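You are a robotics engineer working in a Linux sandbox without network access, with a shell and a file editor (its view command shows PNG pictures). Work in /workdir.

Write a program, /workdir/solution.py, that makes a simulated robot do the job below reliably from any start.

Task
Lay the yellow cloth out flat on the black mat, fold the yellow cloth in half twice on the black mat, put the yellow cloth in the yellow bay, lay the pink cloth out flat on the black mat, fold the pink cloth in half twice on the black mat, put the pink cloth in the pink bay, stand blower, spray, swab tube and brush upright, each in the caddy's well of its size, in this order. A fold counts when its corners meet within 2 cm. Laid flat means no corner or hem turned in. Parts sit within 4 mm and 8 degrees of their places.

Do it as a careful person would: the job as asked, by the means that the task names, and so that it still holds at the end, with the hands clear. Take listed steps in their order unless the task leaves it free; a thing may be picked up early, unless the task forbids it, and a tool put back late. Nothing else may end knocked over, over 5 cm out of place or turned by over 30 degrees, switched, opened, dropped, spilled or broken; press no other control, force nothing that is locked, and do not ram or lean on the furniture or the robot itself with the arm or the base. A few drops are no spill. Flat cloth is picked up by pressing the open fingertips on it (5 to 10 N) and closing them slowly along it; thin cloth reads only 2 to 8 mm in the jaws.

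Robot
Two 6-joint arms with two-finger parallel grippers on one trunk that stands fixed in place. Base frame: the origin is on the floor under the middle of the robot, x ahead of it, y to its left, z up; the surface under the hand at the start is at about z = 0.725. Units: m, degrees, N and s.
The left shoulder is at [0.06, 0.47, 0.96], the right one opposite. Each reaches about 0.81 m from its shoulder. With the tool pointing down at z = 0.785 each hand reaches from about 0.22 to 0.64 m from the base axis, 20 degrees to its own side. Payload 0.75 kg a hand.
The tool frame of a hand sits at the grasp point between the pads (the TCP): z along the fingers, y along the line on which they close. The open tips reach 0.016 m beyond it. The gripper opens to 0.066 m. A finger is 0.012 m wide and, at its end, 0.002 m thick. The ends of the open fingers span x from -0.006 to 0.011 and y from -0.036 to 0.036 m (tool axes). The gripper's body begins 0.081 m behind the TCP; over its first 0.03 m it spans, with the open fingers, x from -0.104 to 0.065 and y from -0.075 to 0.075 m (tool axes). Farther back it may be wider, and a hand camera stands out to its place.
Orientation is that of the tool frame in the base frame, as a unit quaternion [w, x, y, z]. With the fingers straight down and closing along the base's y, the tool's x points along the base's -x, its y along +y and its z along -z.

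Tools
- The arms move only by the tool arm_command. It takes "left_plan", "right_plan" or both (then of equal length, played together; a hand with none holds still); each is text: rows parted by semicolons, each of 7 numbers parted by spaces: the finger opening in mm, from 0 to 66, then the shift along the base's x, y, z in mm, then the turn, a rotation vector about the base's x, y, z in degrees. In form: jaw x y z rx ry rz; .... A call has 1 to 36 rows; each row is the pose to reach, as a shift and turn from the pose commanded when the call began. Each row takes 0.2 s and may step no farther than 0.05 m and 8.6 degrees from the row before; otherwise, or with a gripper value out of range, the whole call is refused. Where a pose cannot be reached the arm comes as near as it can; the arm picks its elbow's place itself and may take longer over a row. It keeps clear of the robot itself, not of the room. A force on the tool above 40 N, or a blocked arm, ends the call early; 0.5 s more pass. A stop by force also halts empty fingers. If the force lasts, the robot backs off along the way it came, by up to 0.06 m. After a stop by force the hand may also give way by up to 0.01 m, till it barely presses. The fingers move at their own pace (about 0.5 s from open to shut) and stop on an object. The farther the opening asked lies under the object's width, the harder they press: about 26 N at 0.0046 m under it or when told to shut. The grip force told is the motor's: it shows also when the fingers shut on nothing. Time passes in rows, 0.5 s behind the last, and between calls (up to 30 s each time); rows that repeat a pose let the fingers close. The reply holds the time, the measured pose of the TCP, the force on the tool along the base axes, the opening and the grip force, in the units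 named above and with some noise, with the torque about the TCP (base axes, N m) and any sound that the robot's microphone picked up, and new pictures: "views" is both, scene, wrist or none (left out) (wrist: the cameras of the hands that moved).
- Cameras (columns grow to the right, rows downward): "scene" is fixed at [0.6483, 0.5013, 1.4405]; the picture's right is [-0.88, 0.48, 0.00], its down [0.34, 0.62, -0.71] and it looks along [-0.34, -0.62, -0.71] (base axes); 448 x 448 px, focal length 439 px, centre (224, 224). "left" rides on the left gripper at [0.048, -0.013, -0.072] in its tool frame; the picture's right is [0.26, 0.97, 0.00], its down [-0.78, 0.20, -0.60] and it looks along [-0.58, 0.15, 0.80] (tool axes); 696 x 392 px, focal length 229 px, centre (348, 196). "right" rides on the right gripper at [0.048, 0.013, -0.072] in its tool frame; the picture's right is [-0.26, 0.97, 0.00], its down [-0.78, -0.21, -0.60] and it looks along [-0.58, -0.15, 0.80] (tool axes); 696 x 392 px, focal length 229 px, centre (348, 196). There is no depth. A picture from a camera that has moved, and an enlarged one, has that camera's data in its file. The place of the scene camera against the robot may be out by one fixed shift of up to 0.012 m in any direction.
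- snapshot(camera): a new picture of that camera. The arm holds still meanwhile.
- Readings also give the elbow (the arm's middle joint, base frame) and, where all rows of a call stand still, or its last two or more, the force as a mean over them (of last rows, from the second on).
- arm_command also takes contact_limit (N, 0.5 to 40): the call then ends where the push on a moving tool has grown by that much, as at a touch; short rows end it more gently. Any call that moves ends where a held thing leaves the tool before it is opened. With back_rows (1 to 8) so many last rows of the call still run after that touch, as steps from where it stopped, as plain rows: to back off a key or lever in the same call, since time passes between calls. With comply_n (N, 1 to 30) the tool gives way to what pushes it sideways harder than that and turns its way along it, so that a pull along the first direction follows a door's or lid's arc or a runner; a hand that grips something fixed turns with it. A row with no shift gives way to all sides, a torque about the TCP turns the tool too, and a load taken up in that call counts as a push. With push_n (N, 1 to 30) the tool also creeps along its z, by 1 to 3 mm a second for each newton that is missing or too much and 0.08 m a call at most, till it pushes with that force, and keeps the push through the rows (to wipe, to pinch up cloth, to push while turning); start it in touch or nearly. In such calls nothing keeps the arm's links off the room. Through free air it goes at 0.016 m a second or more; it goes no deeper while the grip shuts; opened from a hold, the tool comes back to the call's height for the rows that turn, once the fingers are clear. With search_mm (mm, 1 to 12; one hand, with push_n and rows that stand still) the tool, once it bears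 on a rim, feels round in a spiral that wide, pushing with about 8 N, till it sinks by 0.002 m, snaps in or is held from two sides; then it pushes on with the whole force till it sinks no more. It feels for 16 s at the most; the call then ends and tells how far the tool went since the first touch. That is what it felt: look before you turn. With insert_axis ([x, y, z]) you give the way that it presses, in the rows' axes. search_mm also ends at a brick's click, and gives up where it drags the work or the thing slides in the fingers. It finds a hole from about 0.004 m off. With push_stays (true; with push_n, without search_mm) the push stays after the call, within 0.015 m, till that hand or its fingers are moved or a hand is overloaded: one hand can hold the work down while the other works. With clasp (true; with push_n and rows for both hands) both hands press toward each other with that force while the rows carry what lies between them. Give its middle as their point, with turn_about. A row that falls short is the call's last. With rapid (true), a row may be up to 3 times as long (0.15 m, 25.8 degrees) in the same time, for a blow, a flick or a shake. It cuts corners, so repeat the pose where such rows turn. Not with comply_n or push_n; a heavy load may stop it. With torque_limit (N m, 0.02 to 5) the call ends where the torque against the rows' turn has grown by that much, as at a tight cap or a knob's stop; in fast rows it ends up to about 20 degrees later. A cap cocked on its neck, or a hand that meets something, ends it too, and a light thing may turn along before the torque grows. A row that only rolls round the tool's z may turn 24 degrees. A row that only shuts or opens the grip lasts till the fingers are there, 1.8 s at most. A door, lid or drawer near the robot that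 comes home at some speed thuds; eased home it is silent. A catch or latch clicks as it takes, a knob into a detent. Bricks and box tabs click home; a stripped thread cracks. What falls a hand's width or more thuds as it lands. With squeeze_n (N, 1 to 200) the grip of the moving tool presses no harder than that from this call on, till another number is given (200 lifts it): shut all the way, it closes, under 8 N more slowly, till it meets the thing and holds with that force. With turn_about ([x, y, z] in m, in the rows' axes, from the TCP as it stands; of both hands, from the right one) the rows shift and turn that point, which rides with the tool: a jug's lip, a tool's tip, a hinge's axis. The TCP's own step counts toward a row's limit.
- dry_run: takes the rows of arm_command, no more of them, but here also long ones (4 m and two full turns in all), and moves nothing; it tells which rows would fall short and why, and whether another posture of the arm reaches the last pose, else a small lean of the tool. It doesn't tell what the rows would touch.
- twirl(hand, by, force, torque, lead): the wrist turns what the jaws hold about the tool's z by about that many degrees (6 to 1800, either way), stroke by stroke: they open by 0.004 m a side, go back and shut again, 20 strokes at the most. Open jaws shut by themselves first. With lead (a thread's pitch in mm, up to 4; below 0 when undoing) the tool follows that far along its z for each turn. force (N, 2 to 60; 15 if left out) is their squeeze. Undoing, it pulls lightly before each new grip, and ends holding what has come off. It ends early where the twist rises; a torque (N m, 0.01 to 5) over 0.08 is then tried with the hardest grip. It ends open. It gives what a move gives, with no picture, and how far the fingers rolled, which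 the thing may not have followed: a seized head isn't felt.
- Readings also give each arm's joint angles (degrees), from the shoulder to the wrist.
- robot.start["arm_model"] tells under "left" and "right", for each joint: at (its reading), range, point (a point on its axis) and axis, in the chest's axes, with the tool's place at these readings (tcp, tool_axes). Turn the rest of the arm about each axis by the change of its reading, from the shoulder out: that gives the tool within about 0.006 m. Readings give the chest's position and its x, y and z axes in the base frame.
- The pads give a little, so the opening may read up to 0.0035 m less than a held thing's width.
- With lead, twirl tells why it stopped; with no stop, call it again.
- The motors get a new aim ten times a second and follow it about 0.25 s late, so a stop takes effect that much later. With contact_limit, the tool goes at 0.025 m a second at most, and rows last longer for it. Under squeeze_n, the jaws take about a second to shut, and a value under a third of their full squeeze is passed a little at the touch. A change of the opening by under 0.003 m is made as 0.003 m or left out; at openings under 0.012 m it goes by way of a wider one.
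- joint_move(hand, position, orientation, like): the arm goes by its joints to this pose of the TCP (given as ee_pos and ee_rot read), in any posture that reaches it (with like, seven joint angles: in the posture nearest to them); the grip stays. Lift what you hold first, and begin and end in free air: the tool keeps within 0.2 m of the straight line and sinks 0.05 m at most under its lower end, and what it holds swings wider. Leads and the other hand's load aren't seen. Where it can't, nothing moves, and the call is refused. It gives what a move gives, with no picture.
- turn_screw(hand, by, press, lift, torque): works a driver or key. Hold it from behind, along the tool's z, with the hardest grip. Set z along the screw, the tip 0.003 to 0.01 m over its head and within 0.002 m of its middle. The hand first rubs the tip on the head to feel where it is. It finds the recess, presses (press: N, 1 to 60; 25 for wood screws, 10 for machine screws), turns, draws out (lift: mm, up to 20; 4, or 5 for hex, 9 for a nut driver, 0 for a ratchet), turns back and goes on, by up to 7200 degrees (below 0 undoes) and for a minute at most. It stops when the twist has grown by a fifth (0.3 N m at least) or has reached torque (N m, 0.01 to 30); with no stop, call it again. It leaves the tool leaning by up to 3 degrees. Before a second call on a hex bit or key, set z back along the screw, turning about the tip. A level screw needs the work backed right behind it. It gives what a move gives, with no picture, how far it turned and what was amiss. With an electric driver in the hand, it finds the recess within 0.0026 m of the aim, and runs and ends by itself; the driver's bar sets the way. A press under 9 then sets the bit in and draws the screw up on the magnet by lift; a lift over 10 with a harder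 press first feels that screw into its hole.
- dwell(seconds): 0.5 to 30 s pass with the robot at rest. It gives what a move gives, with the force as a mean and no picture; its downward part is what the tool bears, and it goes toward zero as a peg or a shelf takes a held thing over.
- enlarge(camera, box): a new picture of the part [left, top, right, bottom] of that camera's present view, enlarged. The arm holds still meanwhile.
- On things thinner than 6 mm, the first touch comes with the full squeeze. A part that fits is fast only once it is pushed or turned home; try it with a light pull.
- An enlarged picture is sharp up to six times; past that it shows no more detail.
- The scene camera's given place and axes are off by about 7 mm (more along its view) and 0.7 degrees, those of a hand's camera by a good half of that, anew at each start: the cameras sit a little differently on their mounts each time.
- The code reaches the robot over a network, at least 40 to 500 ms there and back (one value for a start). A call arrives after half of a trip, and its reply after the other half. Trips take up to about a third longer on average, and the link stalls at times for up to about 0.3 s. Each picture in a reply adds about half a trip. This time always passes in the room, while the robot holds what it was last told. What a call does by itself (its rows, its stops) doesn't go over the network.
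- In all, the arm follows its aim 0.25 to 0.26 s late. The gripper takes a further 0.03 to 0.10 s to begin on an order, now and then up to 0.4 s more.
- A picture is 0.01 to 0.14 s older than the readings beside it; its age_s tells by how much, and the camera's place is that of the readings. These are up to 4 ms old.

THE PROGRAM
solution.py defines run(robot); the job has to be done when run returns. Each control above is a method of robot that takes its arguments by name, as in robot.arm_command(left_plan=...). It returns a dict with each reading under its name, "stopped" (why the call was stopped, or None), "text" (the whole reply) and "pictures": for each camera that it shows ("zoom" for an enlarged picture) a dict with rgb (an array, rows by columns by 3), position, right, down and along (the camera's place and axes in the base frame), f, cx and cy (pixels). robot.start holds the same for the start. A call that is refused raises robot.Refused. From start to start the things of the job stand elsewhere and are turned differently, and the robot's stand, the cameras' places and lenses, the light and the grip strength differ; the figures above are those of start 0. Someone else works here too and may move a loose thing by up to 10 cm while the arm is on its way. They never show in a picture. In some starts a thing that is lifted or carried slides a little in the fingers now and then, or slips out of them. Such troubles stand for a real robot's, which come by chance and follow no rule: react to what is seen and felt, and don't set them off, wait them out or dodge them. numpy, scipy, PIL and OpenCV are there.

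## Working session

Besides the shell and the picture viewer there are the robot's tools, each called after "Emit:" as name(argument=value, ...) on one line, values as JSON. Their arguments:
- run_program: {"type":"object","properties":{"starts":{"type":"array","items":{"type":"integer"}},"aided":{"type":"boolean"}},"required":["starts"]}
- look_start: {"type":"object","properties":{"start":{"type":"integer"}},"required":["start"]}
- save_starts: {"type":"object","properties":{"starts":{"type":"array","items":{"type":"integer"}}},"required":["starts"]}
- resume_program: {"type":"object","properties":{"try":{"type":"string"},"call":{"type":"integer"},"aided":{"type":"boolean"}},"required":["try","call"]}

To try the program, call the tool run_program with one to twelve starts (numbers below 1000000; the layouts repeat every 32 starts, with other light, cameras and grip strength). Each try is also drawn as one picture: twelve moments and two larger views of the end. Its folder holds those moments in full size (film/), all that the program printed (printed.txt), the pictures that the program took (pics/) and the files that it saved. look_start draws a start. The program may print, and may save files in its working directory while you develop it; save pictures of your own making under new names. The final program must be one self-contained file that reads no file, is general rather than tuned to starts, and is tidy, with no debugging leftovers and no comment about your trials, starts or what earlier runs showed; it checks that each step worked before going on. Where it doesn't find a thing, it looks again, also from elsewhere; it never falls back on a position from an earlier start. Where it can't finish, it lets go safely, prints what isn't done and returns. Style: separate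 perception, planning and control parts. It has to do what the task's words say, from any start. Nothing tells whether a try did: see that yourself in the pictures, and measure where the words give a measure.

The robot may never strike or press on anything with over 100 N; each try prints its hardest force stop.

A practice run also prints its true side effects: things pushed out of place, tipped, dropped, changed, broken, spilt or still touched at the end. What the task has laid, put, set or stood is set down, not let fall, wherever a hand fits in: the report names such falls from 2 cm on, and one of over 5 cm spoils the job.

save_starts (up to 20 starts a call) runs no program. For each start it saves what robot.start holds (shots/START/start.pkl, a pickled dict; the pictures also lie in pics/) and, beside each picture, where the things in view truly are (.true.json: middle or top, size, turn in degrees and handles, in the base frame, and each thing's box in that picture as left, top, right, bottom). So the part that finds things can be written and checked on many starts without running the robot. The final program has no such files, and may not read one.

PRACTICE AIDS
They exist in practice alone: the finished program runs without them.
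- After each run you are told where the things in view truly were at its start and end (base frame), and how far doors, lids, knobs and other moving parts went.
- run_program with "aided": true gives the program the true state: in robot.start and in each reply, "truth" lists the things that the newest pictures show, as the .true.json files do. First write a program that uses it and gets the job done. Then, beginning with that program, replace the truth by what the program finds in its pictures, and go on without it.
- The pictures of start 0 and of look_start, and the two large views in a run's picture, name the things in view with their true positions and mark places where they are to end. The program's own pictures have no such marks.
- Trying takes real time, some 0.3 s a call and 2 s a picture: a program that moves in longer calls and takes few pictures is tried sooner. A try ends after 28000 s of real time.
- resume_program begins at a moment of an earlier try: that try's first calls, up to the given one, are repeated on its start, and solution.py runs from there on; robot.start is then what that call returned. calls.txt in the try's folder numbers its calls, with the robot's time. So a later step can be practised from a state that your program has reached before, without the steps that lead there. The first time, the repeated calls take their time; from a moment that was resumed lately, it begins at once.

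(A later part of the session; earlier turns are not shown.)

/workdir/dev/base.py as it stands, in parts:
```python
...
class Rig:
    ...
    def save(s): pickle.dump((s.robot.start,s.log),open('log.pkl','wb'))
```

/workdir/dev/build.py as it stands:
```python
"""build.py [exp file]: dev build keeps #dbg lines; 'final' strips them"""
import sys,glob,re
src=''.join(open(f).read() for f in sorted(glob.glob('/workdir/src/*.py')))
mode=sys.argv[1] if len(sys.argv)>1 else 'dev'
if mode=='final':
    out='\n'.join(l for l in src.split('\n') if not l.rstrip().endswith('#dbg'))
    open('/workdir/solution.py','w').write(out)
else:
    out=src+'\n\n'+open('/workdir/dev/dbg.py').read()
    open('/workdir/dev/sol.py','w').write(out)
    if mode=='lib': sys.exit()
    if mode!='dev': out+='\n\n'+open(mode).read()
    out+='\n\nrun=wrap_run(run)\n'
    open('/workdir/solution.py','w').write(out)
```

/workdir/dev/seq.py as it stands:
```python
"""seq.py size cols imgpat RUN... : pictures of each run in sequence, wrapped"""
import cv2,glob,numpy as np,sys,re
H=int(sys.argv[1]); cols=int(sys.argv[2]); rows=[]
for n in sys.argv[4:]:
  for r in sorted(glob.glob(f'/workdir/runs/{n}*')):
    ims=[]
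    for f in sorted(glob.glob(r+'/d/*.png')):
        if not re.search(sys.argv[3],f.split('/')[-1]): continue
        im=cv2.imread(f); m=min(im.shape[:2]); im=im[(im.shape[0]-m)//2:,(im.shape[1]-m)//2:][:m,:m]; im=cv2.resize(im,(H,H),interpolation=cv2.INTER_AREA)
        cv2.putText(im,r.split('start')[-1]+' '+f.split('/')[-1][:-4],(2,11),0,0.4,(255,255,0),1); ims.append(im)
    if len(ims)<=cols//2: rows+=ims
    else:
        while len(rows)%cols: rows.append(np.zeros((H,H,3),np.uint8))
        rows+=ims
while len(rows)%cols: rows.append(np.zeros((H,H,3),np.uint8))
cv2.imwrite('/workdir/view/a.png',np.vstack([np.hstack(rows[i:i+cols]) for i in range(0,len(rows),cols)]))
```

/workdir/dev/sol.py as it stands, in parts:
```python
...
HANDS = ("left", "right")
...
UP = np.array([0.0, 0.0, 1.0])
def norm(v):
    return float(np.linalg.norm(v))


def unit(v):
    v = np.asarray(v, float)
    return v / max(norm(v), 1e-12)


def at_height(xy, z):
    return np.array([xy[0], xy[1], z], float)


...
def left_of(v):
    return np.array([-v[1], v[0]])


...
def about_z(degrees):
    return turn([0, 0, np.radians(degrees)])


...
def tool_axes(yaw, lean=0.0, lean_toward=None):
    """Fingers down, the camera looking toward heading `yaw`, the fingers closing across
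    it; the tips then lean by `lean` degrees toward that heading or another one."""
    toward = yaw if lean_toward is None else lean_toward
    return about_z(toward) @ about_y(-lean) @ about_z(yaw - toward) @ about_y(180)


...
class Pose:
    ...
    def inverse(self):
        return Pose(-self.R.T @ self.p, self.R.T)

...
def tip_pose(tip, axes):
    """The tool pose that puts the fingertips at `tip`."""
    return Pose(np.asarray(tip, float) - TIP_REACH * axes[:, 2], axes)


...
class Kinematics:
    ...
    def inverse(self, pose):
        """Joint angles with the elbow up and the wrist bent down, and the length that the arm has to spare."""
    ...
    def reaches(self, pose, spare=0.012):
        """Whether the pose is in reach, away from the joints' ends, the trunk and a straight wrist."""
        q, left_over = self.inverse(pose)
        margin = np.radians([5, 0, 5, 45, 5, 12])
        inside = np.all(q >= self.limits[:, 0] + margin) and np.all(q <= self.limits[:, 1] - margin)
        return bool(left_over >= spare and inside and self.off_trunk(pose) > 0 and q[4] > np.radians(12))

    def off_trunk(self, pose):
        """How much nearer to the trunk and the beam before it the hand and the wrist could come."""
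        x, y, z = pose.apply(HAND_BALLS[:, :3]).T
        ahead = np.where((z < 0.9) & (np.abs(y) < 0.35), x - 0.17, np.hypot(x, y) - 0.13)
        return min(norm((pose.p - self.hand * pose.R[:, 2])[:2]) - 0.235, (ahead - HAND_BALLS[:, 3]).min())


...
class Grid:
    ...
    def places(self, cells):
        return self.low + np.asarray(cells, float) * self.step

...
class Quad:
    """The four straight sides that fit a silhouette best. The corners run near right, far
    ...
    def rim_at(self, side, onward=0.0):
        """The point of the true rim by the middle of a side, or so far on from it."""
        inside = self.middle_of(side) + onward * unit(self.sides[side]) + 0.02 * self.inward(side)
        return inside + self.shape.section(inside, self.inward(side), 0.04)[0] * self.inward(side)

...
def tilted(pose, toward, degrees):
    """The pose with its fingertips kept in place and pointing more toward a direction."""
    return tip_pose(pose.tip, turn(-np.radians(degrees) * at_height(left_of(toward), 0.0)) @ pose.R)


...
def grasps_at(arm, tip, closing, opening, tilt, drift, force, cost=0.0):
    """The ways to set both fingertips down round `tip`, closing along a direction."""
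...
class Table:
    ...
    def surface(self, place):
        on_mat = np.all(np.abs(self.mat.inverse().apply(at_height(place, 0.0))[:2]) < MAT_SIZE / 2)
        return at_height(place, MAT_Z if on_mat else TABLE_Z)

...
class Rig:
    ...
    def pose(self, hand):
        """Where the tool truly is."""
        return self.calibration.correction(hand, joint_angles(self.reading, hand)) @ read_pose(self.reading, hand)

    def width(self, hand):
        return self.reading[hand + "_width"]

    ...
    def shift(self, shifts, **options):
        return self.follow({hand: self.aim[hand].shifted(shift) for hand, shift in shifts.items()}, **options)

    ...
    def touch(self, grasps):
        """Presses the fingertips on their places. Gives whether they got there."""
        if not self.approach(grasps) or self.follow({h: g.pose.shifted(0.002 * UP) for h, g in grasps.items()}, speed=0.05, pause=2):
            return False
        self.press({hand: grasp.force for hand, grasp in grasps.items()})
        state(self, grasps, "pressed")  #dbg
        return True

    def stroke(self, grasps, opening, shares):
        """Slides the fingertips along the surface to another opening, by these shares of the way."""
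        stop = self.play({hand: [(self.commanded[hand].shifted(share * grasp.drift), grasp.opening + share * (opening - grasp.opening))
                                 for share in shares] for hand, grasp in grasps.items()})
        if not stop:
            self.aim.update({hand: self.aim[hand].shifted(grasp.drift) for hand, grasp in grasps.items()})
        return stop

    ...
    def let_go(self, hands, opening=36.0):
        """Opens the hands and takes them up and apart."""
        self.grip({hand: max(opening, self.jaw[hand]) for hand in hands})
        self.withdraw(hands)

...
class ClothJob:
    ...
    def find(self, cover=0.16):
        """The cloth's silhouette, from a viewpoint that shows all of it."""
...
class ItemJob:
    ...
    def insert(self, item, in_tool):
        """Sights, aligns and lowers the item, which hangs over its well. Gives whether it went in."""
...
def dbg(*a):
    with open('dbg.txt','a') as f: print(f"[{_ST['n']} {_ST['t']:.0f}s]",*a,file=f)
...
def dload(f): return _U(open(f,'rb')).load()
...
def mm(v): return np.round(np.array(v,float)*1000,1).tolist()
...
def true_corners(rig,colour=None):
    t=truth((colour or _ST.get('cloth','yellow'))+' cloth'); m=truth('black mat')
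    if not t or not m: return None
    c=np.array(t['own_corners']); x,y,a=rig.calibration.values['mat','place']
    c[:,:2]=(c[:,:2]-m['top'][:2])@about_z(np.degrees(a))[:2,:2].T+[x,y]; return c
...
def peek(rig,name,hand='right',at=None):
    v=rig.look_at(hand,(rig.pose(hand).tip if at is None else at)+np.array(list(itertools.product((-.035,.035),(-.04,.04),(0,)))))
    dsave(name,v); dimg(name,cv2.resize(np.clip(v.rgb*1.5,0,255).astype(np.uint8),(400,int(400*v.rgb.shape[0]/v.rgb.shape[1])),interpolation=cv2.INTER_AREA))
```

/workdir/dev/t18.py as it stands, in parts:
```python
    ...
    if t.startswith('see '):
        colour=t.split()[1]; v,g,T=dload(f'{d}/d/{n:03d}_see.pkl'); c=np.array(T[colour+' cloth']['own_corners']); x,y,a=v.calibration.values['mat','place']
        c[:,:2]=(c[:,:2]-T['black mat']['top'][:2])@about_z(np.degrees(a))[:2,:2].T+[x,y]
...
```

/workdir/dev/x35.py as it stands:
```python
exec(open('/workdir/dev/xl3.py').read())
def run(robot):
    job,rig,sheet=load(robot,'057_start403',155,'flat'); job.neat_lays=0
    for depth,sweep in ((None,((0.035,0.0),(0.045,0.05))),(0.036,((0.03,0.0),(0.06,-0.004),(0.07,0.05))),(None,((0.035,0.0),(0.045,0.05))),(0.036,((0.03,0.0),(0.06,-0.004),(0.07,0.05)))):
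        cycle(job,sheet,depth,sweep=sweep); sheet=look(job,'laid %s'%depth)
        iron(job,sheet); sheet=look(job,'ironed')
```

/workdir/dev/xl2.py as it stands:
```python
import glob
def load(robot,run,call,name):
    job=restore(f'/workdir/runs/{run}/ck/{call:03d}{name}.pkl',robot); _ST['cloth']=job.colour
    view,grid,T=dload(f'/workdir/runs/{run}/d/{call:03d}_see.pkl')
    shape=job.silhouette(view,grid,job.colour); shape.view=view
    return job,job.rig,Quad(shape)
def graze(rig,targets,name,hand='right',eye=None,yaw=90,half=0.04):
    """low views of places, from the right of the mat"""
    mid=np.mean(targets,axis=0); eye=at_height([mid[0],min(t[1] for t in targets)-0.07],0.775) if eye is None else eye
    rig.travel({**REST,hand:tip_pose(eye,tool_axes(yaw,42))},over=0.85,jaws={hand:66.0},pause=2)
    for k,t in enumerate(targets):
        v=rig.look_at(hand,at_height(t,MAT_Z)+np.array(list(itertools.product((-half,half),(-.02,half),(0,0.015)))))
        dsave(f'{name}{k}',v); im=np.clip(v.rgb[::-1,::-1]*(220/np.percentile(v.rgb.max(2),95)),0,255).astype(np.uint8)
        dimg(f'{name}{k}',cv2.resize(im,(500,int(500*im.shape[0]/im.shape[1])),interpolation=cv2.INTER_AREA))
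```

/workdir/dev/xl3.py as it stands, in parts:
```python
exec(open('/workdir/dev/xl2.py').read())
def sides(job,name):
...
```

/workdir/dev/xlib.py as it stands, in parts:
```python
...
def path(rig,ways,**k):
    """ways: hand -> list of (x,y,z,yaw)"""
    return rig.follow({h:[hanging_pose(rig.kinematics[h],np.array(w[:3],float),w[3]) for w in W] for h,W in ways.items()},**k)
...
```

View /workdir/view/a.png

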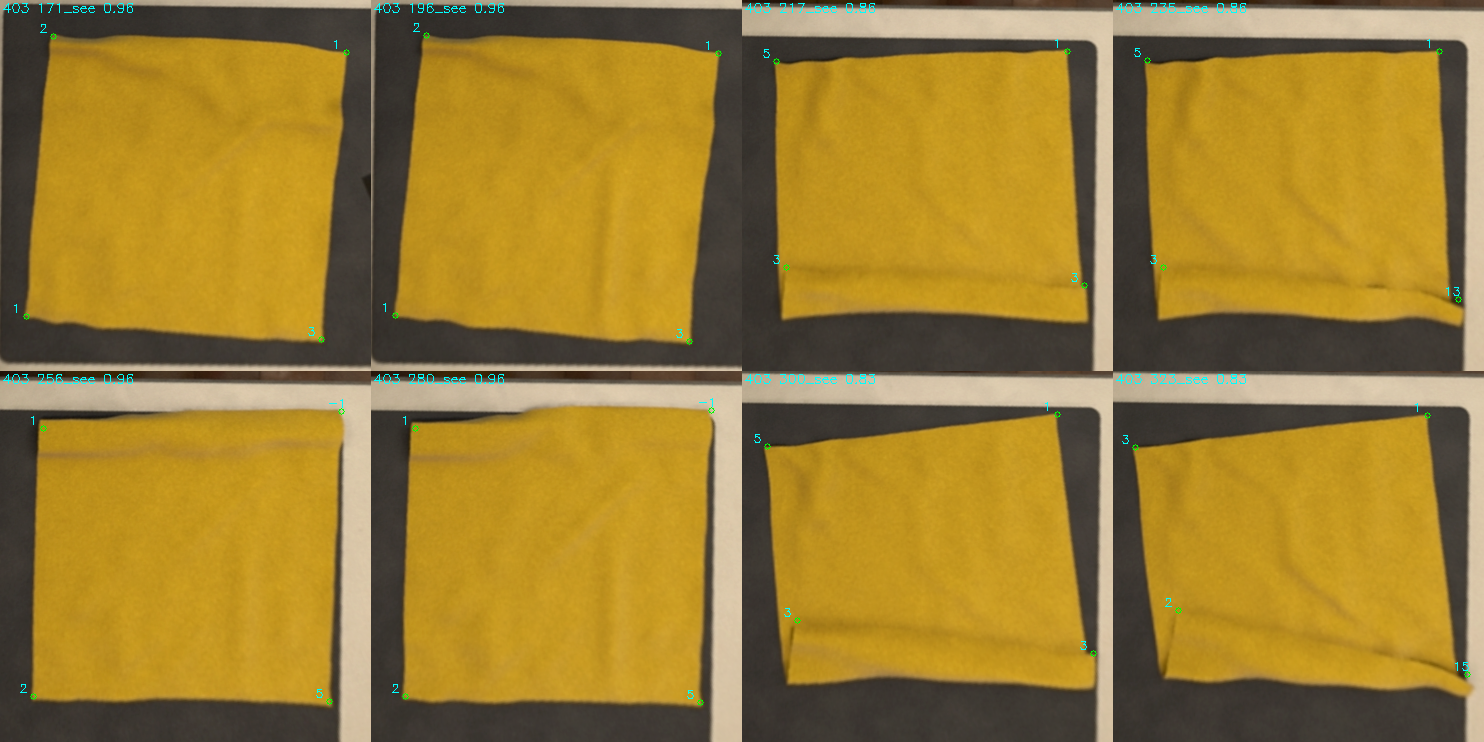

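```bash
cd /workdir; python3 - <<'E'
import glob,re,ast,numpy as np
rows=[]
for d in sorted(glob.glob('/workdir/runs/065*')+glob.glob('/workdir/runs/057*')+glob.glob('/workdir/runs/050*')):
    L=open(d+'/dbg.txt').read().split('\n'); w=None
    for l in L:
        if 'taut neat' in l:
            D=ast.literal_eval(l[l.index('{'):]); w=(D['right'][2],D['left'][2]) if 'True' in l else None
        if w and ('] quad' in l or 'OFF ridged' in l):
            s=[float(x) for x in re.findall(r'[\d.]+',re.findall(r'\[([\d., ]+)\]',l[l.index(']')+1:])[0])]
            if min(s)>200: rows+=[(w[0],s[0]),(w[1],s[2])]
            w=None
R=np.array(rows)
for lo,hi in ((0,1.5),(1.5,1.9),(1.9,2.3),(2.3,2.7),(2.7,3.3),(3.3,4.2),(4.2,20)):
    m=(R[:,0]>=lo)&(R[:,0]<hi); print(lo,hi,m.sum(),np.percentile(R[m,1],[10,50,90]) if m.any() else '')
E
```

```text
0 1.5 11 [256.4 258.4 259.9]
1.5 1.9 56 [252.8  258.35 261.45]
1.9 2.3 59 [241.28 251.6  259.1 ]
2.3 2.7 61 [226.3 247.5 254.2]
2.7 3.3 31 [229.8 242.4 252.3]
3.3 4.2 3 [218.08 240.   244.  ]
4.2 20 5 [215.14 252.1  256.48]
```

```bash
cd /workdir; cat dev/gr2.py | head -40; grep -A9 "hem True" runs/065_start506/dbg.txt | head -24 | cut -c1-200
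```

```text
"""grasp outcome statistics by kind"""
import sys,glob,re,ast,collections
C=collections.defaultdict(list)
for r in sys.argv[1:]:
 for d in sorted(glob.glob('/workdir/runs/'+r+'*')):
  kind=''; lean={}
  for l in open(d+'/dbg.txt'):
    m=re.match(r'\[(\d+) \d+s\] (.*)',l)
    if not m: continue
    n,t=int(m.group(1)),m.group(2)
    if t.startswith('spread merit'): kind='hem' if 'True' in t else 'rough'
    elif t.startswith(('drag {','fold1 {','spread {')):
        if not t.startswith('spread'): kind=t.split()[0]
        lean={h:int(v.split()[-1]) for h,v in ast.literal_eval(t[t.index('{'):]).items()}
    elif t.startswith('strip ['): kind='fold2'; lean={}
    elif t.startswith('packet ['): kind='stow'; lean={}
    elif t.startswith('shut'):
        for h,(p,f,w) in ast.literal_eval(t[5:]).items(): C[kind,'lean>20' if lean.get(h,0)>20 else ''].append(w)
    elif 'left the tool' in t: C[kind,'LOST'].append(0)
    elif t.startswith('STOP') and 'left the' not in t: C[kind,'STOP '+t[5:22][:9]].append(0)
for k,v in sorted(C.items()): print(k,len(v),*(() if k[1][:1] in 'LS' and k[1] else ('empty',sum(w<0.3 for w in v),'sliver',sum(0.3<=w<1.2 for w in v),'thin',sum(1.2<=w<1.8 for w in v),'thick',sum(w>3 for w in v))))
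[68 114s] spread merit [1.13, 1.59] hem True
[68 114s] spread {'left': 'yaw -101 lean 12', 'right': 'yaw 85 lean 17'}
[78 129s] pressed {'left': ([534, 113, 731], [-3.6, 3.1, 6.7], 42.0), 'right': ([494, -88, 736], [-1.9, -2.8, 6.5], 42.0)}
[79 130s] closing error {'left': ([0.6, -6.6, 1.8], [9.8, -2.0, -4.4]), 'right': ([-1.3, 9.4, 5.2], [10.0, -0.9, -4.4])}
[79 130s] shut {'left': ([541, 107, 727], [-4.8, 3.0, 5.6], 2.5), 'right': ([501, -82, 732], [-4.6, -2.2, 7.1], 2.3)}
[80 132s] lifted {'left': ([540, 109, 741], [3.6, -3.4, -2.0], 2.3), 'right': ([499, -86, 746], [2.4, 2.8, -1.7], 2.3)}
[82 135s] tauten [221.9, 211.4, 23.6] -4.4
[83 136s] tauten [243.9, 222.7, 11.3] -2.9
[84 137s] tauten [265.9, 223.6, 0.9] 27.2
[84 137s] taut neat True {'left': ([355, 112, 1034], [3.6, -13.8, 1.3], 2.3), 'right': ([355, -112, 1032], [2.8, 13.4, 1.8], 2.3)}
--
[154 261s] spread merit [0.88, 1.6] hem True
[154 261s] spread {'left': 'yaw -112 lean 12', 'right': 'yaw 67 lean 17'}
[161 273s] pressed {'left': ([488, 160, 730], [-0.9, 1.2, 4.6], 42.0), 'right': ([409, -34, 735], [-3.9, -5.5, 7.1], 41.8)}
[162 275s] closing error {'left': ([-2.1, -1.6, 1.0], [9.3, -3.7, -4.4]), 'right': ([-5.2, 8.0, 4.7], [9.2, -4.0, -4.4])}
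[162 275s] shut {'left': ([494, 155, 726], [-3.5, 2.7, 7.4], 3.0), 'right': ([413, -31, 732], [-2.8, -2.7, 5.2], 0.0)}
[162 275s] MISSED ['right']
[166 284s] see yellow area 0.81 open 0.78 top 0.75
[166 284s] quad [236.6, 264.5, 175.7, 252.1] dent bulge blunt skew margin [3.0, 4.7, 11.6, 41.9, -119.7] [7.3, 4.4, 11.6, 5.1]
[166 284s] spread merit [0.73, 1.15] hem True
[166 284s] spread {'left': 'yaw -113 lean 17', 'right': 'yaw 77 lean 17'}
[172 295s] pressed {'left': ([489, 153, 732], [-1.4, 0.7, 5.3], 42.2), 'right': ([417, -31, 735], [-4.3, -6.4, 7.1], 42.2)}
[173 296s] closing error {'left': ([-0.9, -1.2, 5.4], [9.2, -3.8, -4.4]), 'right': ([-5.3, 7.9, 4.6], [9.8, -2.2, -4.4])}
[173 296s] shut {'left': ([498, 147, 730], [-4.5, 2.2, 10.6], 1.9), 'right': ([422, -27, 732], [-2.9, -3.1, 6.1], 8.0)}
```

```bash
cd /workdir; cat > dev/t27.py <<'E'
"""hem scoops: features against jaw width"""
import sys,glob,ast; sys.path.insert(0,'/workdir/dev')
from sol import *; from sol import _ST
rows=[]
for r in sys.argv[1:]:
 for d in sorted(glob.glob('/workdir/runs/'+r+'*')):
  L=open(d+'/dbg.txt').read().split('\n')
  for i,l in enumerate(L):
    if 'hem True' not in l: continue
    n=int(l[1:].split()[0]); G={}
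    for m in L[i+1:i+12]:
        if '] see' in m: break
        for k in ('spread {','pressed','closing error','shut','lifted','taut neat'):
            if '] '+k in m and k not in G: G[k]=ast.literal_eval(m[m.index('{'):])
    if 'shut' not in G: continue
    view,grid,T=dload(f'{d}/d/{n:03d}_see.pkl'); col=[m for m in L[:i] if '] see' in m][-1].split()[3]
    t=T.get(col+' cloth'); c=np.array(t['own_corners']); x,y,a=view.calibration.values['mat','place']; c[:,:2]=(c[:,:2]-T['black mat']['top'][:2])@about_z(np.degrees(a))[:2,:2].T+[x,y]; c*=1000
    for h in HANDS:
        p=np.array(G['pressed'][h][0],float); s=np.array(G['shut'][h][0],float); err,dr=G['closing error'][h]; u=unit(dr[:2])
        k=np.argmin(np.linalg.norm(c[:,:2]-p[:2],axis=1)); 
        if norm(c[k,:2]-p[:2])>45: continue
        onmat=abs(p[1]-1000*y)<164 and abs(p[0]-1000*x)<154
        rows.append((h=='left',onmat,c[k,2]-(728 if onmat else 726),(p[:2]-c[k,:2])@u,(s[:2]-p[:2])@u,abs((s[:2]-c[k,:2])@left_of(u)),s[2]-p[2],G['pressed'][h][1][2],G['shut'][h][1][2],int(G['spread {'][h].split()[-1]),G['shut'][h][2],G.get('lifted',{h:[0,0,-1]})[h][2],G.get('taut neat',{h:[0,0,-1]})[h][2]))
R=np.array(rows,float); np.save('/workdir/dev/hem.npy',R)
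names='left onmat cz depth slide along dz f0 f1 lean'.split(); w=np.where(R[:,12]>=0,R[:,12],R[:,10])
cls={'miss':w<0.8,'single':(w>=0.8)&(w<1.9),'mid':(w>=1.9)&(w<2.25),'double':(w>=2.25)&(w<3.3),'thick':w>=3.3}
print(' '*11,' '.join('%11s'%n for n in names))
for k,m in cls.items(): print('%7s %3d'%(k,m.sum()),' '.join('%6.1f+-%3.1f'%(R[m,j].mean(),R[m,j].std()) for j in range(10)),'shut w %.1f'%np.median(R[m,10]))
for j,edges in ((2,(-9,1,3,7,40)),(3,(-20,8,12,15,18,22,50)),(4,(-20,3,6,9,20))):
    print(names[j],[( (lo,hi),[int((m&(R[:,j]>=lo)&(R[:,j]<hi)).sum()) for m in cls.values()]) for lo,hi in zip(edges,edges[1:])])
E
python3 dev/t27.py 050 057 065
```

```text
                   left       onmat          cz       depth       slide       along          dz          f0          f1        lean
   miss  37    0.4+-0.5    0.7+-0.5    1.8+-3.1   14.8+-9.2    5.0+-3.0   22.7+-5.4   -3.3+-1.2    6.0+-0.8    5.6+-2.0   16.8+-6.9 shut w 0.0
 single  91    0.5+-0.5    0.7+-0.5    4.8+-5.3   13.2+-5.0    6.7+-3.0   23.2+-5.8   -1.9+-1.7    6.0+-1.0    6.4+-2.6   14.5+-4.5 shut w 1.7
    mid  82    0.5+-0.5    0.8+-0.4    5.0+-5.8   14.3+-6.8    5.1+-3.2   18.7+-7.5   -2.6+-1.2    6.2+-0.9    6.1+-2.2   16.4+-6.6 shut w 2.1
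 double 152    0.5+-0.5    0.8+-0.4    2.8+-5.6   13.0+-9.8    5.4+-2.9   20.4+-6.9   -3.1+-1.0    6.0+-1.0    6.1+-2.2   16.4+-6.2 shut w 2.7
  thick  31    0.5+-0.5    0.6+-0.5    6.4+-6.9    7.6+-12.3    4.9+-3.1   17.4+-7.9   -3.5+-1.0    6.5+-1.0    9.3+-5.5   16.1+-5.2 shut w 4.9
cz [((-9, 1), [22, 27, 31, 91, 12]), ((1, 3), [7, 17, 10, 20, 1]), ((3, 7), [4, 18, 15, 17, 5]), ((7, 40), [4, 29, 26, 24, 13])]
depth [((-20, 8), [6, 10, 9, 20, 12]), ((8, 12), [3, 18, 12, 21, 2]), ((12, 15), [6, 28, 18, 26, 6]), ((15, 18), [9, 23, 20, 39, 5]), ((18, 22), [4, 12, 17, 31, 3]), ((22, 50), [9, 0, 6, 11, 2])]
slide [((-20, 3), [8, 14, 22, 27, 8]), ((3, 6), [11, 23, 29, 59, 10]), ((6, 9), [17, 33, 22, 49, 10]), ((9, 20), [1, 21, 9, 17, 3])]
```

```bash
cd /workdir; cat > dev/x36.py <<'E'
exec(open('/workdir/dev/xl3.py').read())
def spat(job,places,tilt,opening,slide,force=3.0,close_run=0.004):
    rig=job.rig; G={}; t=np.radians(tilt)
    for h,(edge,inward) in places.items():
        foot=job.table.surface(edge-0.006*inward); half=opening/2000
        mid=foot+at_height(half*np.cos(t)*inward,half*np.sin(t))
        g=grasps_at(rig.kinematics[h],mid,inward,opening,tilt,at_height(slide*inward,0),force)
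        if g: G[h]=g[0]
        else: dbg('no grasp',h,tilt)
    if not rig.touch(G): return
    p0={h:rig.pose(h).tip for h in G}
    rig.stroke(G,opening,[0.2,0.4,0.6,0.8,1,1])
    for h in G: peek(rig,'a'+h,h)
    p1={h:rig.pose(h).tip for h in G}
    G={h:replace(g,drift=at_height((close_run-half*np.cos(t)*0.5)*places[h][1],-half*np.sin(t))) for h,g in G.items()}
    rig.stroke(G,0.0,(0.18,0.36,0.54,0.7,1,1)); w={h:rig.width(h) for h in G}
    rig.shift({h:0.02*UP for h in G},speed=0.06,pause=1)
    for h in G: peek(rig,'b'+h,h)
    dbg('SPAT',tilt,opening,{h:(mm((p1[h]-p0[h])[:2]@places[h][1]),mm(w[h]),mm(rig.width(h))) for h in G})
    rig.shift({h:-0.014*UP for h in G},speed=0.06); rig.let_go(list(G),30.0)
def run(robot):
    job,rig,sheet=load(robot,'057_start403',155,'flat')
    for (on,tilt,op) in ((0.0,40,22),(0.075,30,26),(-0.075,48,20)):
        spat(job,{'left':(sheet.rim_at(2,on),sheet.inward(2)),'right':(sheet.rim_at(0,-on),sheet.inward(0))},tilt,op,0.03)
        sheet=Quad(job.find())
E
python3 dev/build.py dev/x36.py
```

```text
(no output)
```

Emit:
resume_program(try="057_start403", call=155, aided=true)

```text
start 403: the program ran to its end; ended at 349 s after 64 calls; force stops 0; side effects: none; picture: runs/067_start403/film.png
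truly, at the start (base frame, m): yellow cloth middle [0.483, 0.14, 0.74], its own corners [[0.381, 0.099, 0.726], [0.451, 0.147, 0.726], [0.557, 0.076, 0.727], [0.478, 0.23, 0.727]], 29% lying open; black mat top [0.45, -0.1, 0.727], turned -90.0 degrees; yellow bay top [0.396, -0.37, 0.729], turned -90.0 degrees; pink cloth middle [0.42, 0.263, 0.741], its own corners [[0.429, 0.337, 0.726], [0.504, 0.282, 0.726], [0.403, 0.32, 0.729], [0.329, 0.294, 0.726]], 27% lying open; pink bay top [0.564, -0.37, 0.729], turned -90.0 degrees; air blower middle [0.517, -0.611, 0.777], turned -146.0 degrees; screen spray middle [0.415, -0.595, 0.777], turned 68.0 degrees; swab tube middle [0.66, -0.566, 0.764], turned -39.0 degrees; dusting brush middle [0.524, -0.548, 0.769], turned -63.0 degrees; cleaning caddy middle [0.48, -0.396, 0.739], turned -90.0 degrees
truly, at the end (base frame, m): yellow cloth middle [0.443, -0.106, 0.73], its own corners [[0.56, -0.241, 0.728], [0.562, 0.012, 0.729], [0.326, 0.031, 0.728], [0.332, -0.225, 0.729]], 93% lying open; black mat top [0.45, -0.1, 0.727], turned -90.0 degrees; yellow bay top [0.396, -0.37, 0.729], turned -90.0 degrees; pink cloth middle [0.42, 0.263, 0.741], its own corners [[0.429, 0.337, 0.726], [0.504, 0.282, 0.726], [0.403, 0.32, 0.729], [0.329, 0.294, 0.726]], 27% lying open; pink bay top [0.564, -0.37, 0.729], turned -90.0 degrees; air blower middle [0.517, -0.611, 0.777], turned -146.0 degrees; screen spray middle [0.415, -0.595, 0.777], turned 68.0 degrees; swab tube middle [0.66, -0.566, 0.764], turned -39.0 degrees; dusting brush middle [0.524, -0.548, 0.769], turned -63.0 degrees; array drive middle [0.365, 0.501, 0.783], turned -90.0 degrees; array drive middle [0.365, 0.473, 0.783], turned -90.0 degrees; array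 drive middle [0.365, 0.529, 0.783], turned -90.0 degrees; array drive middle [0.365, 0.557, 0.783], turned -90.0 degrees; drive rack middle [0.365, 0.515, 0.74], turned -90.0 degrees; memory module middle [0.484, 0.459, 0.748], turned -90.0 degrees; controller card middle [0.518, 0.538, 0.76], turned -90.0 degrees
```

```bash
cd /workdir; grep -E "SPAT|no grasp|STOP|Error|pressed" runs/067*/dbg.txt | cut -c1-170; python3 dev/seq.py 360 4 '_[ab](left|right)' 067
```

```text
[165 279s] pressed {'left': ([451, 17, 734], [-2.4, 1.4, 1.7], 21.8), 'right': ([435, -232, 740], [-1.3, 0.2, 2.5], 21.5)}
[172 285s] SPAT 40 22 {'left': (22.8, 1.7, 1.7), 'right': (26.0, 0.0, 0.0)}
[187 308s] pressed {'left': ([375, 24, 733], [-2.6, 4.2, 3.6], 25.7), 'right': ([362, -223, 735], [-0.7, -1.2, 1.9], 26.1)}
[194 314s] SPAT 30 26 {'left': (25.1, 2.6, 2.6), 'right': (29.3, 8.3, 2.0)}
[207 335s] pressed {'left': ([521, 13, 735], [-2.1, 1.0, 1.6], 20.5), 'right': ([517, -237, 747], [3.7, 1.4, 3.4], 19.1)}
[214 340s] SPAT 48 20 {'left': (21.5, 1.3, 1.7), 'right': (25.6, 0.0, 0.0)}
```

View /workdir/view/a.png

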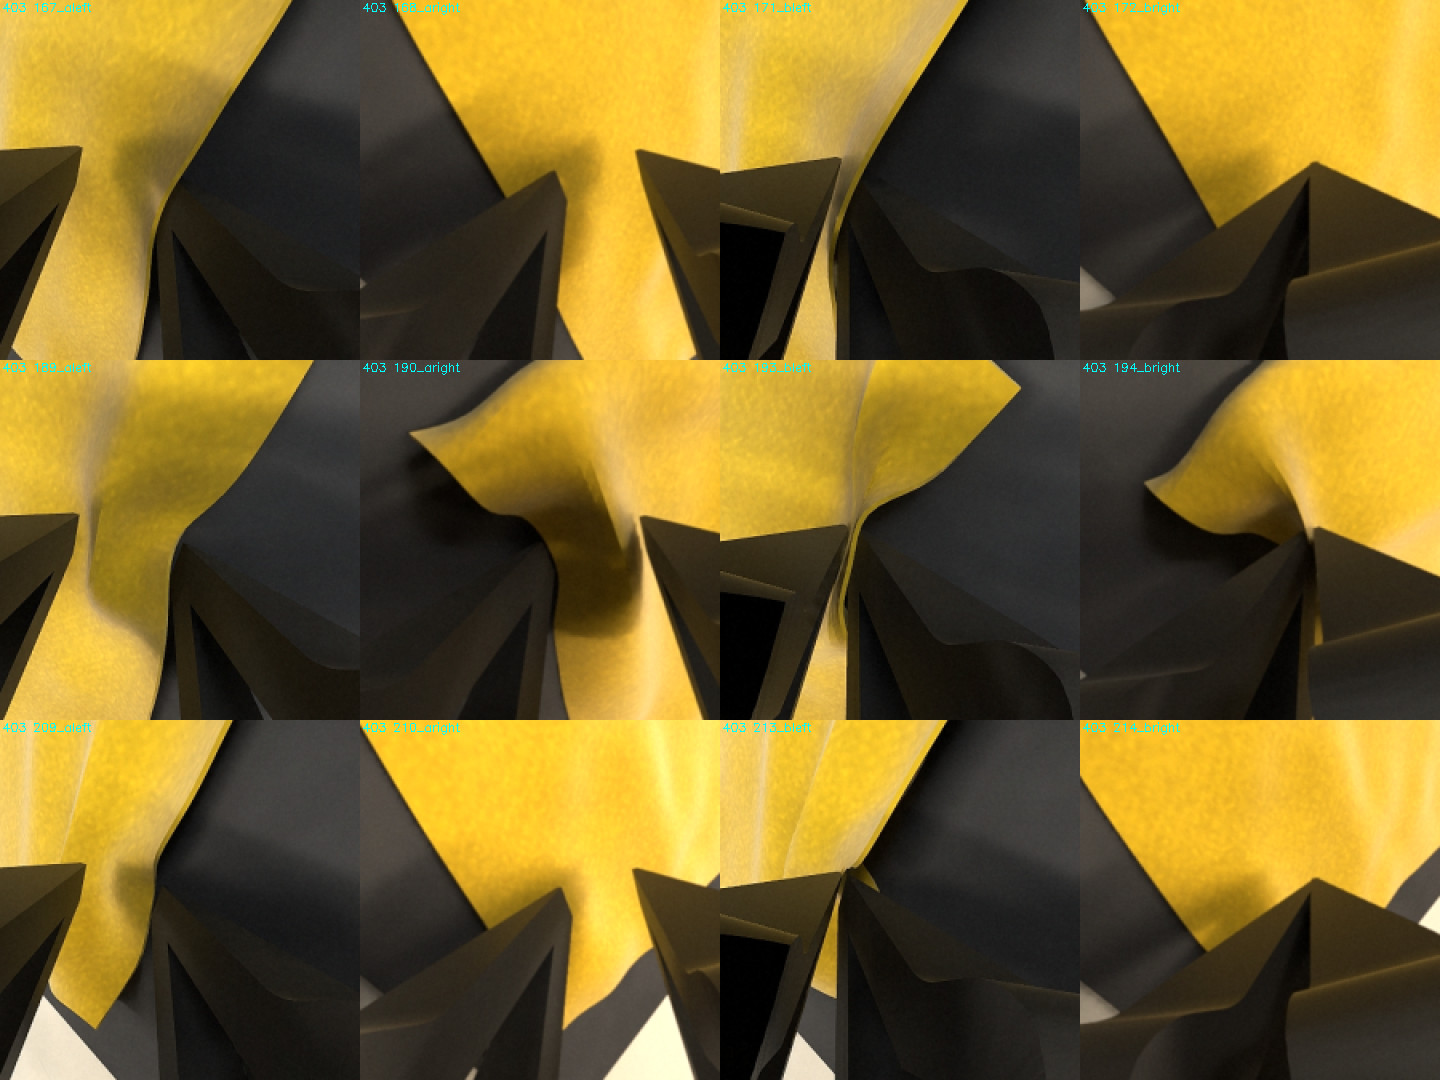

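```bash
cd /workdir; sed -n 100,188p src/a_geometry.py; python3 - <<'E'
import sys,glob,pickle; sys.path.insert(0,'/workdir/dev')
from sol import *
job,_,_=dload(glob.glob('runs/065_start507/ck/*flat.pkl')[0]); arms=job.table.arms
a=arms['left']; print({k:np.degrees(v).round() for k,v in a.__dict__.items() if k in('low','high','range','ranges')})
for h,y in (('left',0.106),('right',-0.106),('left',0.01),('right',-0.2)):
  for x in (0.30,0.33,0.36,0.39,0.42,0.45):
    out=[]
    for lean in (0,15,30):
      yaw=-90 if h=='left' else 90
      p=tilted(tip_pose(np.array([x,y,0.74]),tool_axes(yaw,lean)),np.array([1.,0]),42); q,m=arms[h].inverse(p)
      out.append('q4 %4.0f q5 %3.0f m %.3f tr %.3f %s'%(*np.degrees(q[3:5]),m,arms[h].off_trunk(p),'ok' if arms[h].reaches(p) else 'NO'))
    print(h[0],y,x,' | '.join(out))
E
```

```text
class Pose:
    p: np.ndarray
    R: np.ndarray

    def __matmul__(self, other):
        return Pose(self.p + self.R @ other.p, self.R @ other.R)

    def inverse(self):
        return Pose(-self.R.T @ self.p, self.R.T)

    def apply(self, points):
        return np.asarray(points) @ self.R.T + self.p

    def shifted(self, shift):
        return Pose(self.p + shift, self.R)

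    def toward(self, other, share):
        spin = turn_vector(other.R @ self.R.T)
        return Pose(self.p + share * (other.p - self.p), turn(share * spin) @ self.R)

    def angle_to(self, other):
        return float(np.degrees(norm(turn_vector(other.R @ self.R.T))))

    @property
    def tip(self):
        return self.p + TIP_REACH * self.R[:, 2]


def tip_pose(tip, axes):
    """The tool pose that puts the fingertips at `tip`."""
    return Pose(np.asarray(tip, float) - TIP_REACH * axes[:, 2], axes)


def flat_pose(x, y, yaw):
    """A frame that lies in the table's plane (yaw in radians)."""
    return Pose(np.array([x, y, 0.0]), turn([0, 0, yaw]))


class Kinematics:
    """One arm: a base turn, a shoulder and an elbow in one plane, and a spherical wrist."""

    MOVING = [0, 1, 3, 4, 5, 6]

    def __init__(self, model, chest):
        at = np.radians(model["at"])[self.MOVING]
        points = np.array(model["point"])[self.MOVING] + chest
        self.limits = np.radians(model["range"])[self.MOVING]
        self.shoulder, elbow, wrist = points[1], points[2], points[4]
        self.upper, self.fore = norm(elbow - self.shoulder), norm(wrist - elbow)
        self.hand = norm(np.array(model["tcp"]) + chest - wrist)
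        self.bend = np.arccos(unit(elbow - self.shoulder)[2]) - at[1]
        self.sense = np.sign(model["axis"][0][2])

    def forward(self, q):
        base = turn([0, 0, self.sense * q[0]])
        fore = base @ turn([0, q[1] + q[2], 0])
        axes = fore @ turn([0, 0, self.sense * q[3]]) @ turn([0, q[4], 0]) @ turn([0, 0, self.sense * q[5]])
        upper = base @ [np.sin(q[1] + self.bend), 0, np.cos(q[1] + self.bend)]
        return Pose(self.shoulder + self.upper * upper + self.fore * fore[:, 2] + self.hand * axes[:, 2], axes)

    def inverse(self, pose):
        """Joint angles with the elbow up and the wrist bent down, and the length that the arm has to spare."""
        reach = pose.p - self.hand * pose.R[:, 2] - self.shoulder
        span, swing = norm(reach), np.arctan2(reach[1], reach[0])
        inner = np.arccos(np.clip((self.upper ** 2 + span ** 2 - self.fore ** 2) / (2 * self.upper * span), -1, 1))
        outer = np.arccos(np.clip((self.fore ** 2 + span ** 2 - self.upper ** 2) / (2 * self.fore * span), -1, 1))
        slope = np.arccos(reach[2] / span)
        wrist = (turn([0, 0, swing]) @ turn([0, slope + outer, 0])).T @ pose.R
        roll = np.arctan2(wrist[1, 2], wrist[0, 2])
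        pitch = np.arccos(np.clip(wrist[2, 2], -1, 1))
        spin = np.arctan2(wrist[2, 1], -wrist[2, 0])
        shoulder = slope - inner - self.bend
        q = np.array([self.sense * swing, shoulder, slope + outer - shoulder, self.sense * roll, pitch, self.sense * spin])
        lowest = min(slope, self.limits[1, 1] + self.bend)
        elbow = self.upper * np.array([np.sin(lowest), np.cos(lowest)])
        return q, self.fore - norm(np.array([np.hypot(*reach[:2]), reach[2]]) - elbow)

    def reaches(self, pose, spare=0.012):
        """Whether the pose is in reach, away from the joints' ends, the trunk and a straight wrist."""
        q, left_over = self.inverse(pose)
        margin = np.radians([5, 0, 5, 45, 5, 12])
        inside = np.all(q >= self.limits[:, 0] + margin) and np.all(q <= self.limits[:, 1] - margin)
        return bool(left_over >= spare and inside and self.off_trunk(pose) > 0 and q[4] > np.radians(12))

    def off_trunk(self, pose):
        """How much nearer to the trunk and the beam before it the hand and the wrist could come."""
        x, y, z = pose.apply(HAND_BALLS[:, :3]).T
        ahead = np.where((z < 0.9) & (np.abs(y) < 0.35), x - 0.17, np.hypot(x, y) - 0.13)
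        return min(norm((pose.p - self.hand * pose.R[:, 2])[:2]) - 0.235, (ahead - HAND_BALLS[:, 3]).min())
{}
l 0.106 0.3 q4  -72 q5  43 m 0.170 tr -0.047 NO | q4 -107 q5  34 m 0.186 tr -0.022 NO | q4 -149 q5  40 m 0.170 tr -0.046 NO
l 0.106 0.33 q4  -73 q5  41 m 0.165 tr -0.021 NO | q4 -110 q5  32 m 0.184 tr 0.008 ok | q4 -155 q5  37 m 0.172 tr -0.016 NO
l 0.106 0.36 q4  -74 q5  40 m 0.158 tr 0.005 ok | q4 -112 q5  29 m 0.179 tr 0.038 ok | q4 -160 q5  34 m 0.172 tr 0.014 NO
l 0.106 0.39 q4  -75 q5  38 m 0.150 tr 0.033 ok | q4 -114 q5  27 m 0.173 tr 0.063 ok | q4 -164 q5  31 m 0.170 tr 0.044 NO
l 0.106 0.42 q4  -74 q5  37 m 0.139 tr 0.060 ok | q4 -114 q5  24 m 0.164 tr 0.089 ok | q4 -169 q5  28 m 0.164 tr 0.074 NO
l 0.106 0.45 q4  -73 q5  36 m 0.127 tr 0.089 ok | q4 -113 q5  21 m 0.153 tr 0.115 ok | q4 -174 q5  25 m 0.156 tr 0.104 NO
r -0.106 0.3 q4  -72 q5  43 m 0.170 tr -0.047 NO | q4 -107 q5  34 m 0.186 tr -0.022 NO | q4 -149 q5  40 m 0.170 tr -0.046 NO
r -0.106 0.33 q4  -73 q5  41 m 0.165 tr -0.021 NO | q4 -110 q5  32 m 0.184 tr 0.008 ok | q4 -155 q5  37 m 0.172 tr -0.016 NO
r -0.106 0.36 q4  -74 q5  40 m 0.158 tr 0.005 ok | q4 -112 q5  29 m 0.179 tr 0.038 ok | q4 -160 q5  34 m 0.172 tr 0.014 NO
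r -0.106 0.39 q4  -75 q5  38 m 0.150 tr 0.033 ok | q4 -114 q5  27 m 0.173 tr 0.063 ok | q4 -164 q5  31 m 0.170 tr 0.044 NO
r -0.106 0.42 q4  -74 q5  37 m 0.139 tr 0.060 ok | q4 -114 q5  24 m 0.164 tr 0.089 ok | q4 -169 q5  28 m 0.164 tr 0.074 NO
r -0.106 0.45 q4  -73 q5  36 m 0.127 tr 0.089 ok | q4 -113 q5  22 m 0.153 tr 0.115 ok | q4 -174 q5  25 m 0.156 tr 0.104 NO
l 0.01 0.3 q4  -58 q5  51 m 0.102 tr -0.079 NO | q4  -83 q5  35 m 0.140 tr -0.061 NO | q4 -128 q5  30 m 0.155 tr -0.046 NO
l 0.01 0.33 q4  -58 q5  49 m 0.096 tr -0.049 NO | q4  -84 q5  33 m 0.134 tr -0.033 NO | q4 -132 q5  28 m 0.150 tr -0.016 NO
l 0.01 0.36 q4  -58 q5  48 m 0.088 tr -0.019 NO | q4  -84 q5  31 m 0.127 tr -0.005 NO | q4 -136 q5  25 m 0.143 tr 0.014 NO
l 0.01 0.39 q4  -58 q5  47 m 0.079 tr 0.011 ok | q4  -83 q5  29 m 0.117 tr 0.024 ok | q4 -139 q5  22 m 0.134 tr 0.044 NO
l 0.01 0.42 q4  -57 q5  46 m 0.068 tr 0.041 ok | q4  -80 q5  27 m 0.106 tr 0.053 ok | q4 -141 q5  19 m 0.124 tr 0.074 NO
l 0.01 0.45 q4  -55 q5  46 m 0.056 tr 0.071 ok | q4  -77 q5  25 m 0.094 tr 0.083 ok | q4 -143 q5  16 m 0.112 tr 0.104 NO
r -0.2 0.3 q4  -91 q5  39 m 0.192 tr -0.026 NO | q4 -131 q5  39 m 0.170 tr -0.022 NO | q4 -167 q5  53 m 0.135 tr -0.046 NO
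r -0.2 0.33 q4  -94 q5  37 m 0.193 tr 0.004 ok | q4 -136 q5  37 m 0.177 tr 0.008 NO | q4 -172 q5  49 m 0.147 tr -0.016 NO
r -0.2 0.36 q4  -96 q5  36 m 0.193 tr 0.034 ok | q4 -140 q5  34 m 0.183 tr 0.038 NO | q4 -178 q5  45 m 0.157 tr 0.014 NO
r -0.2 0.39 q4  -97 q5  34 m 0.191 tr 0.064 ok | q4 -143 q5  31 m 0.187 tr 0.068 NO | q4  177 q5  41 m 0.166 tr 0.044 NO
r -0.2 0.42 q4  -97 q5  32 m 0.185 tr 0.094 ok | q4 -146 q5  28 m 0.188 tr 0.098 NO | q4  172 q5  38 m 0.171 tr 0.074 NO
r -0.2 0.45 q4  -96 q5  30 m 0.177 tr 0.124 ok | q4 -147 q5  24 m 0.185 tr 0.128 NO | q4  167 q5  34 m 0.172 tr 0.104 NO
```

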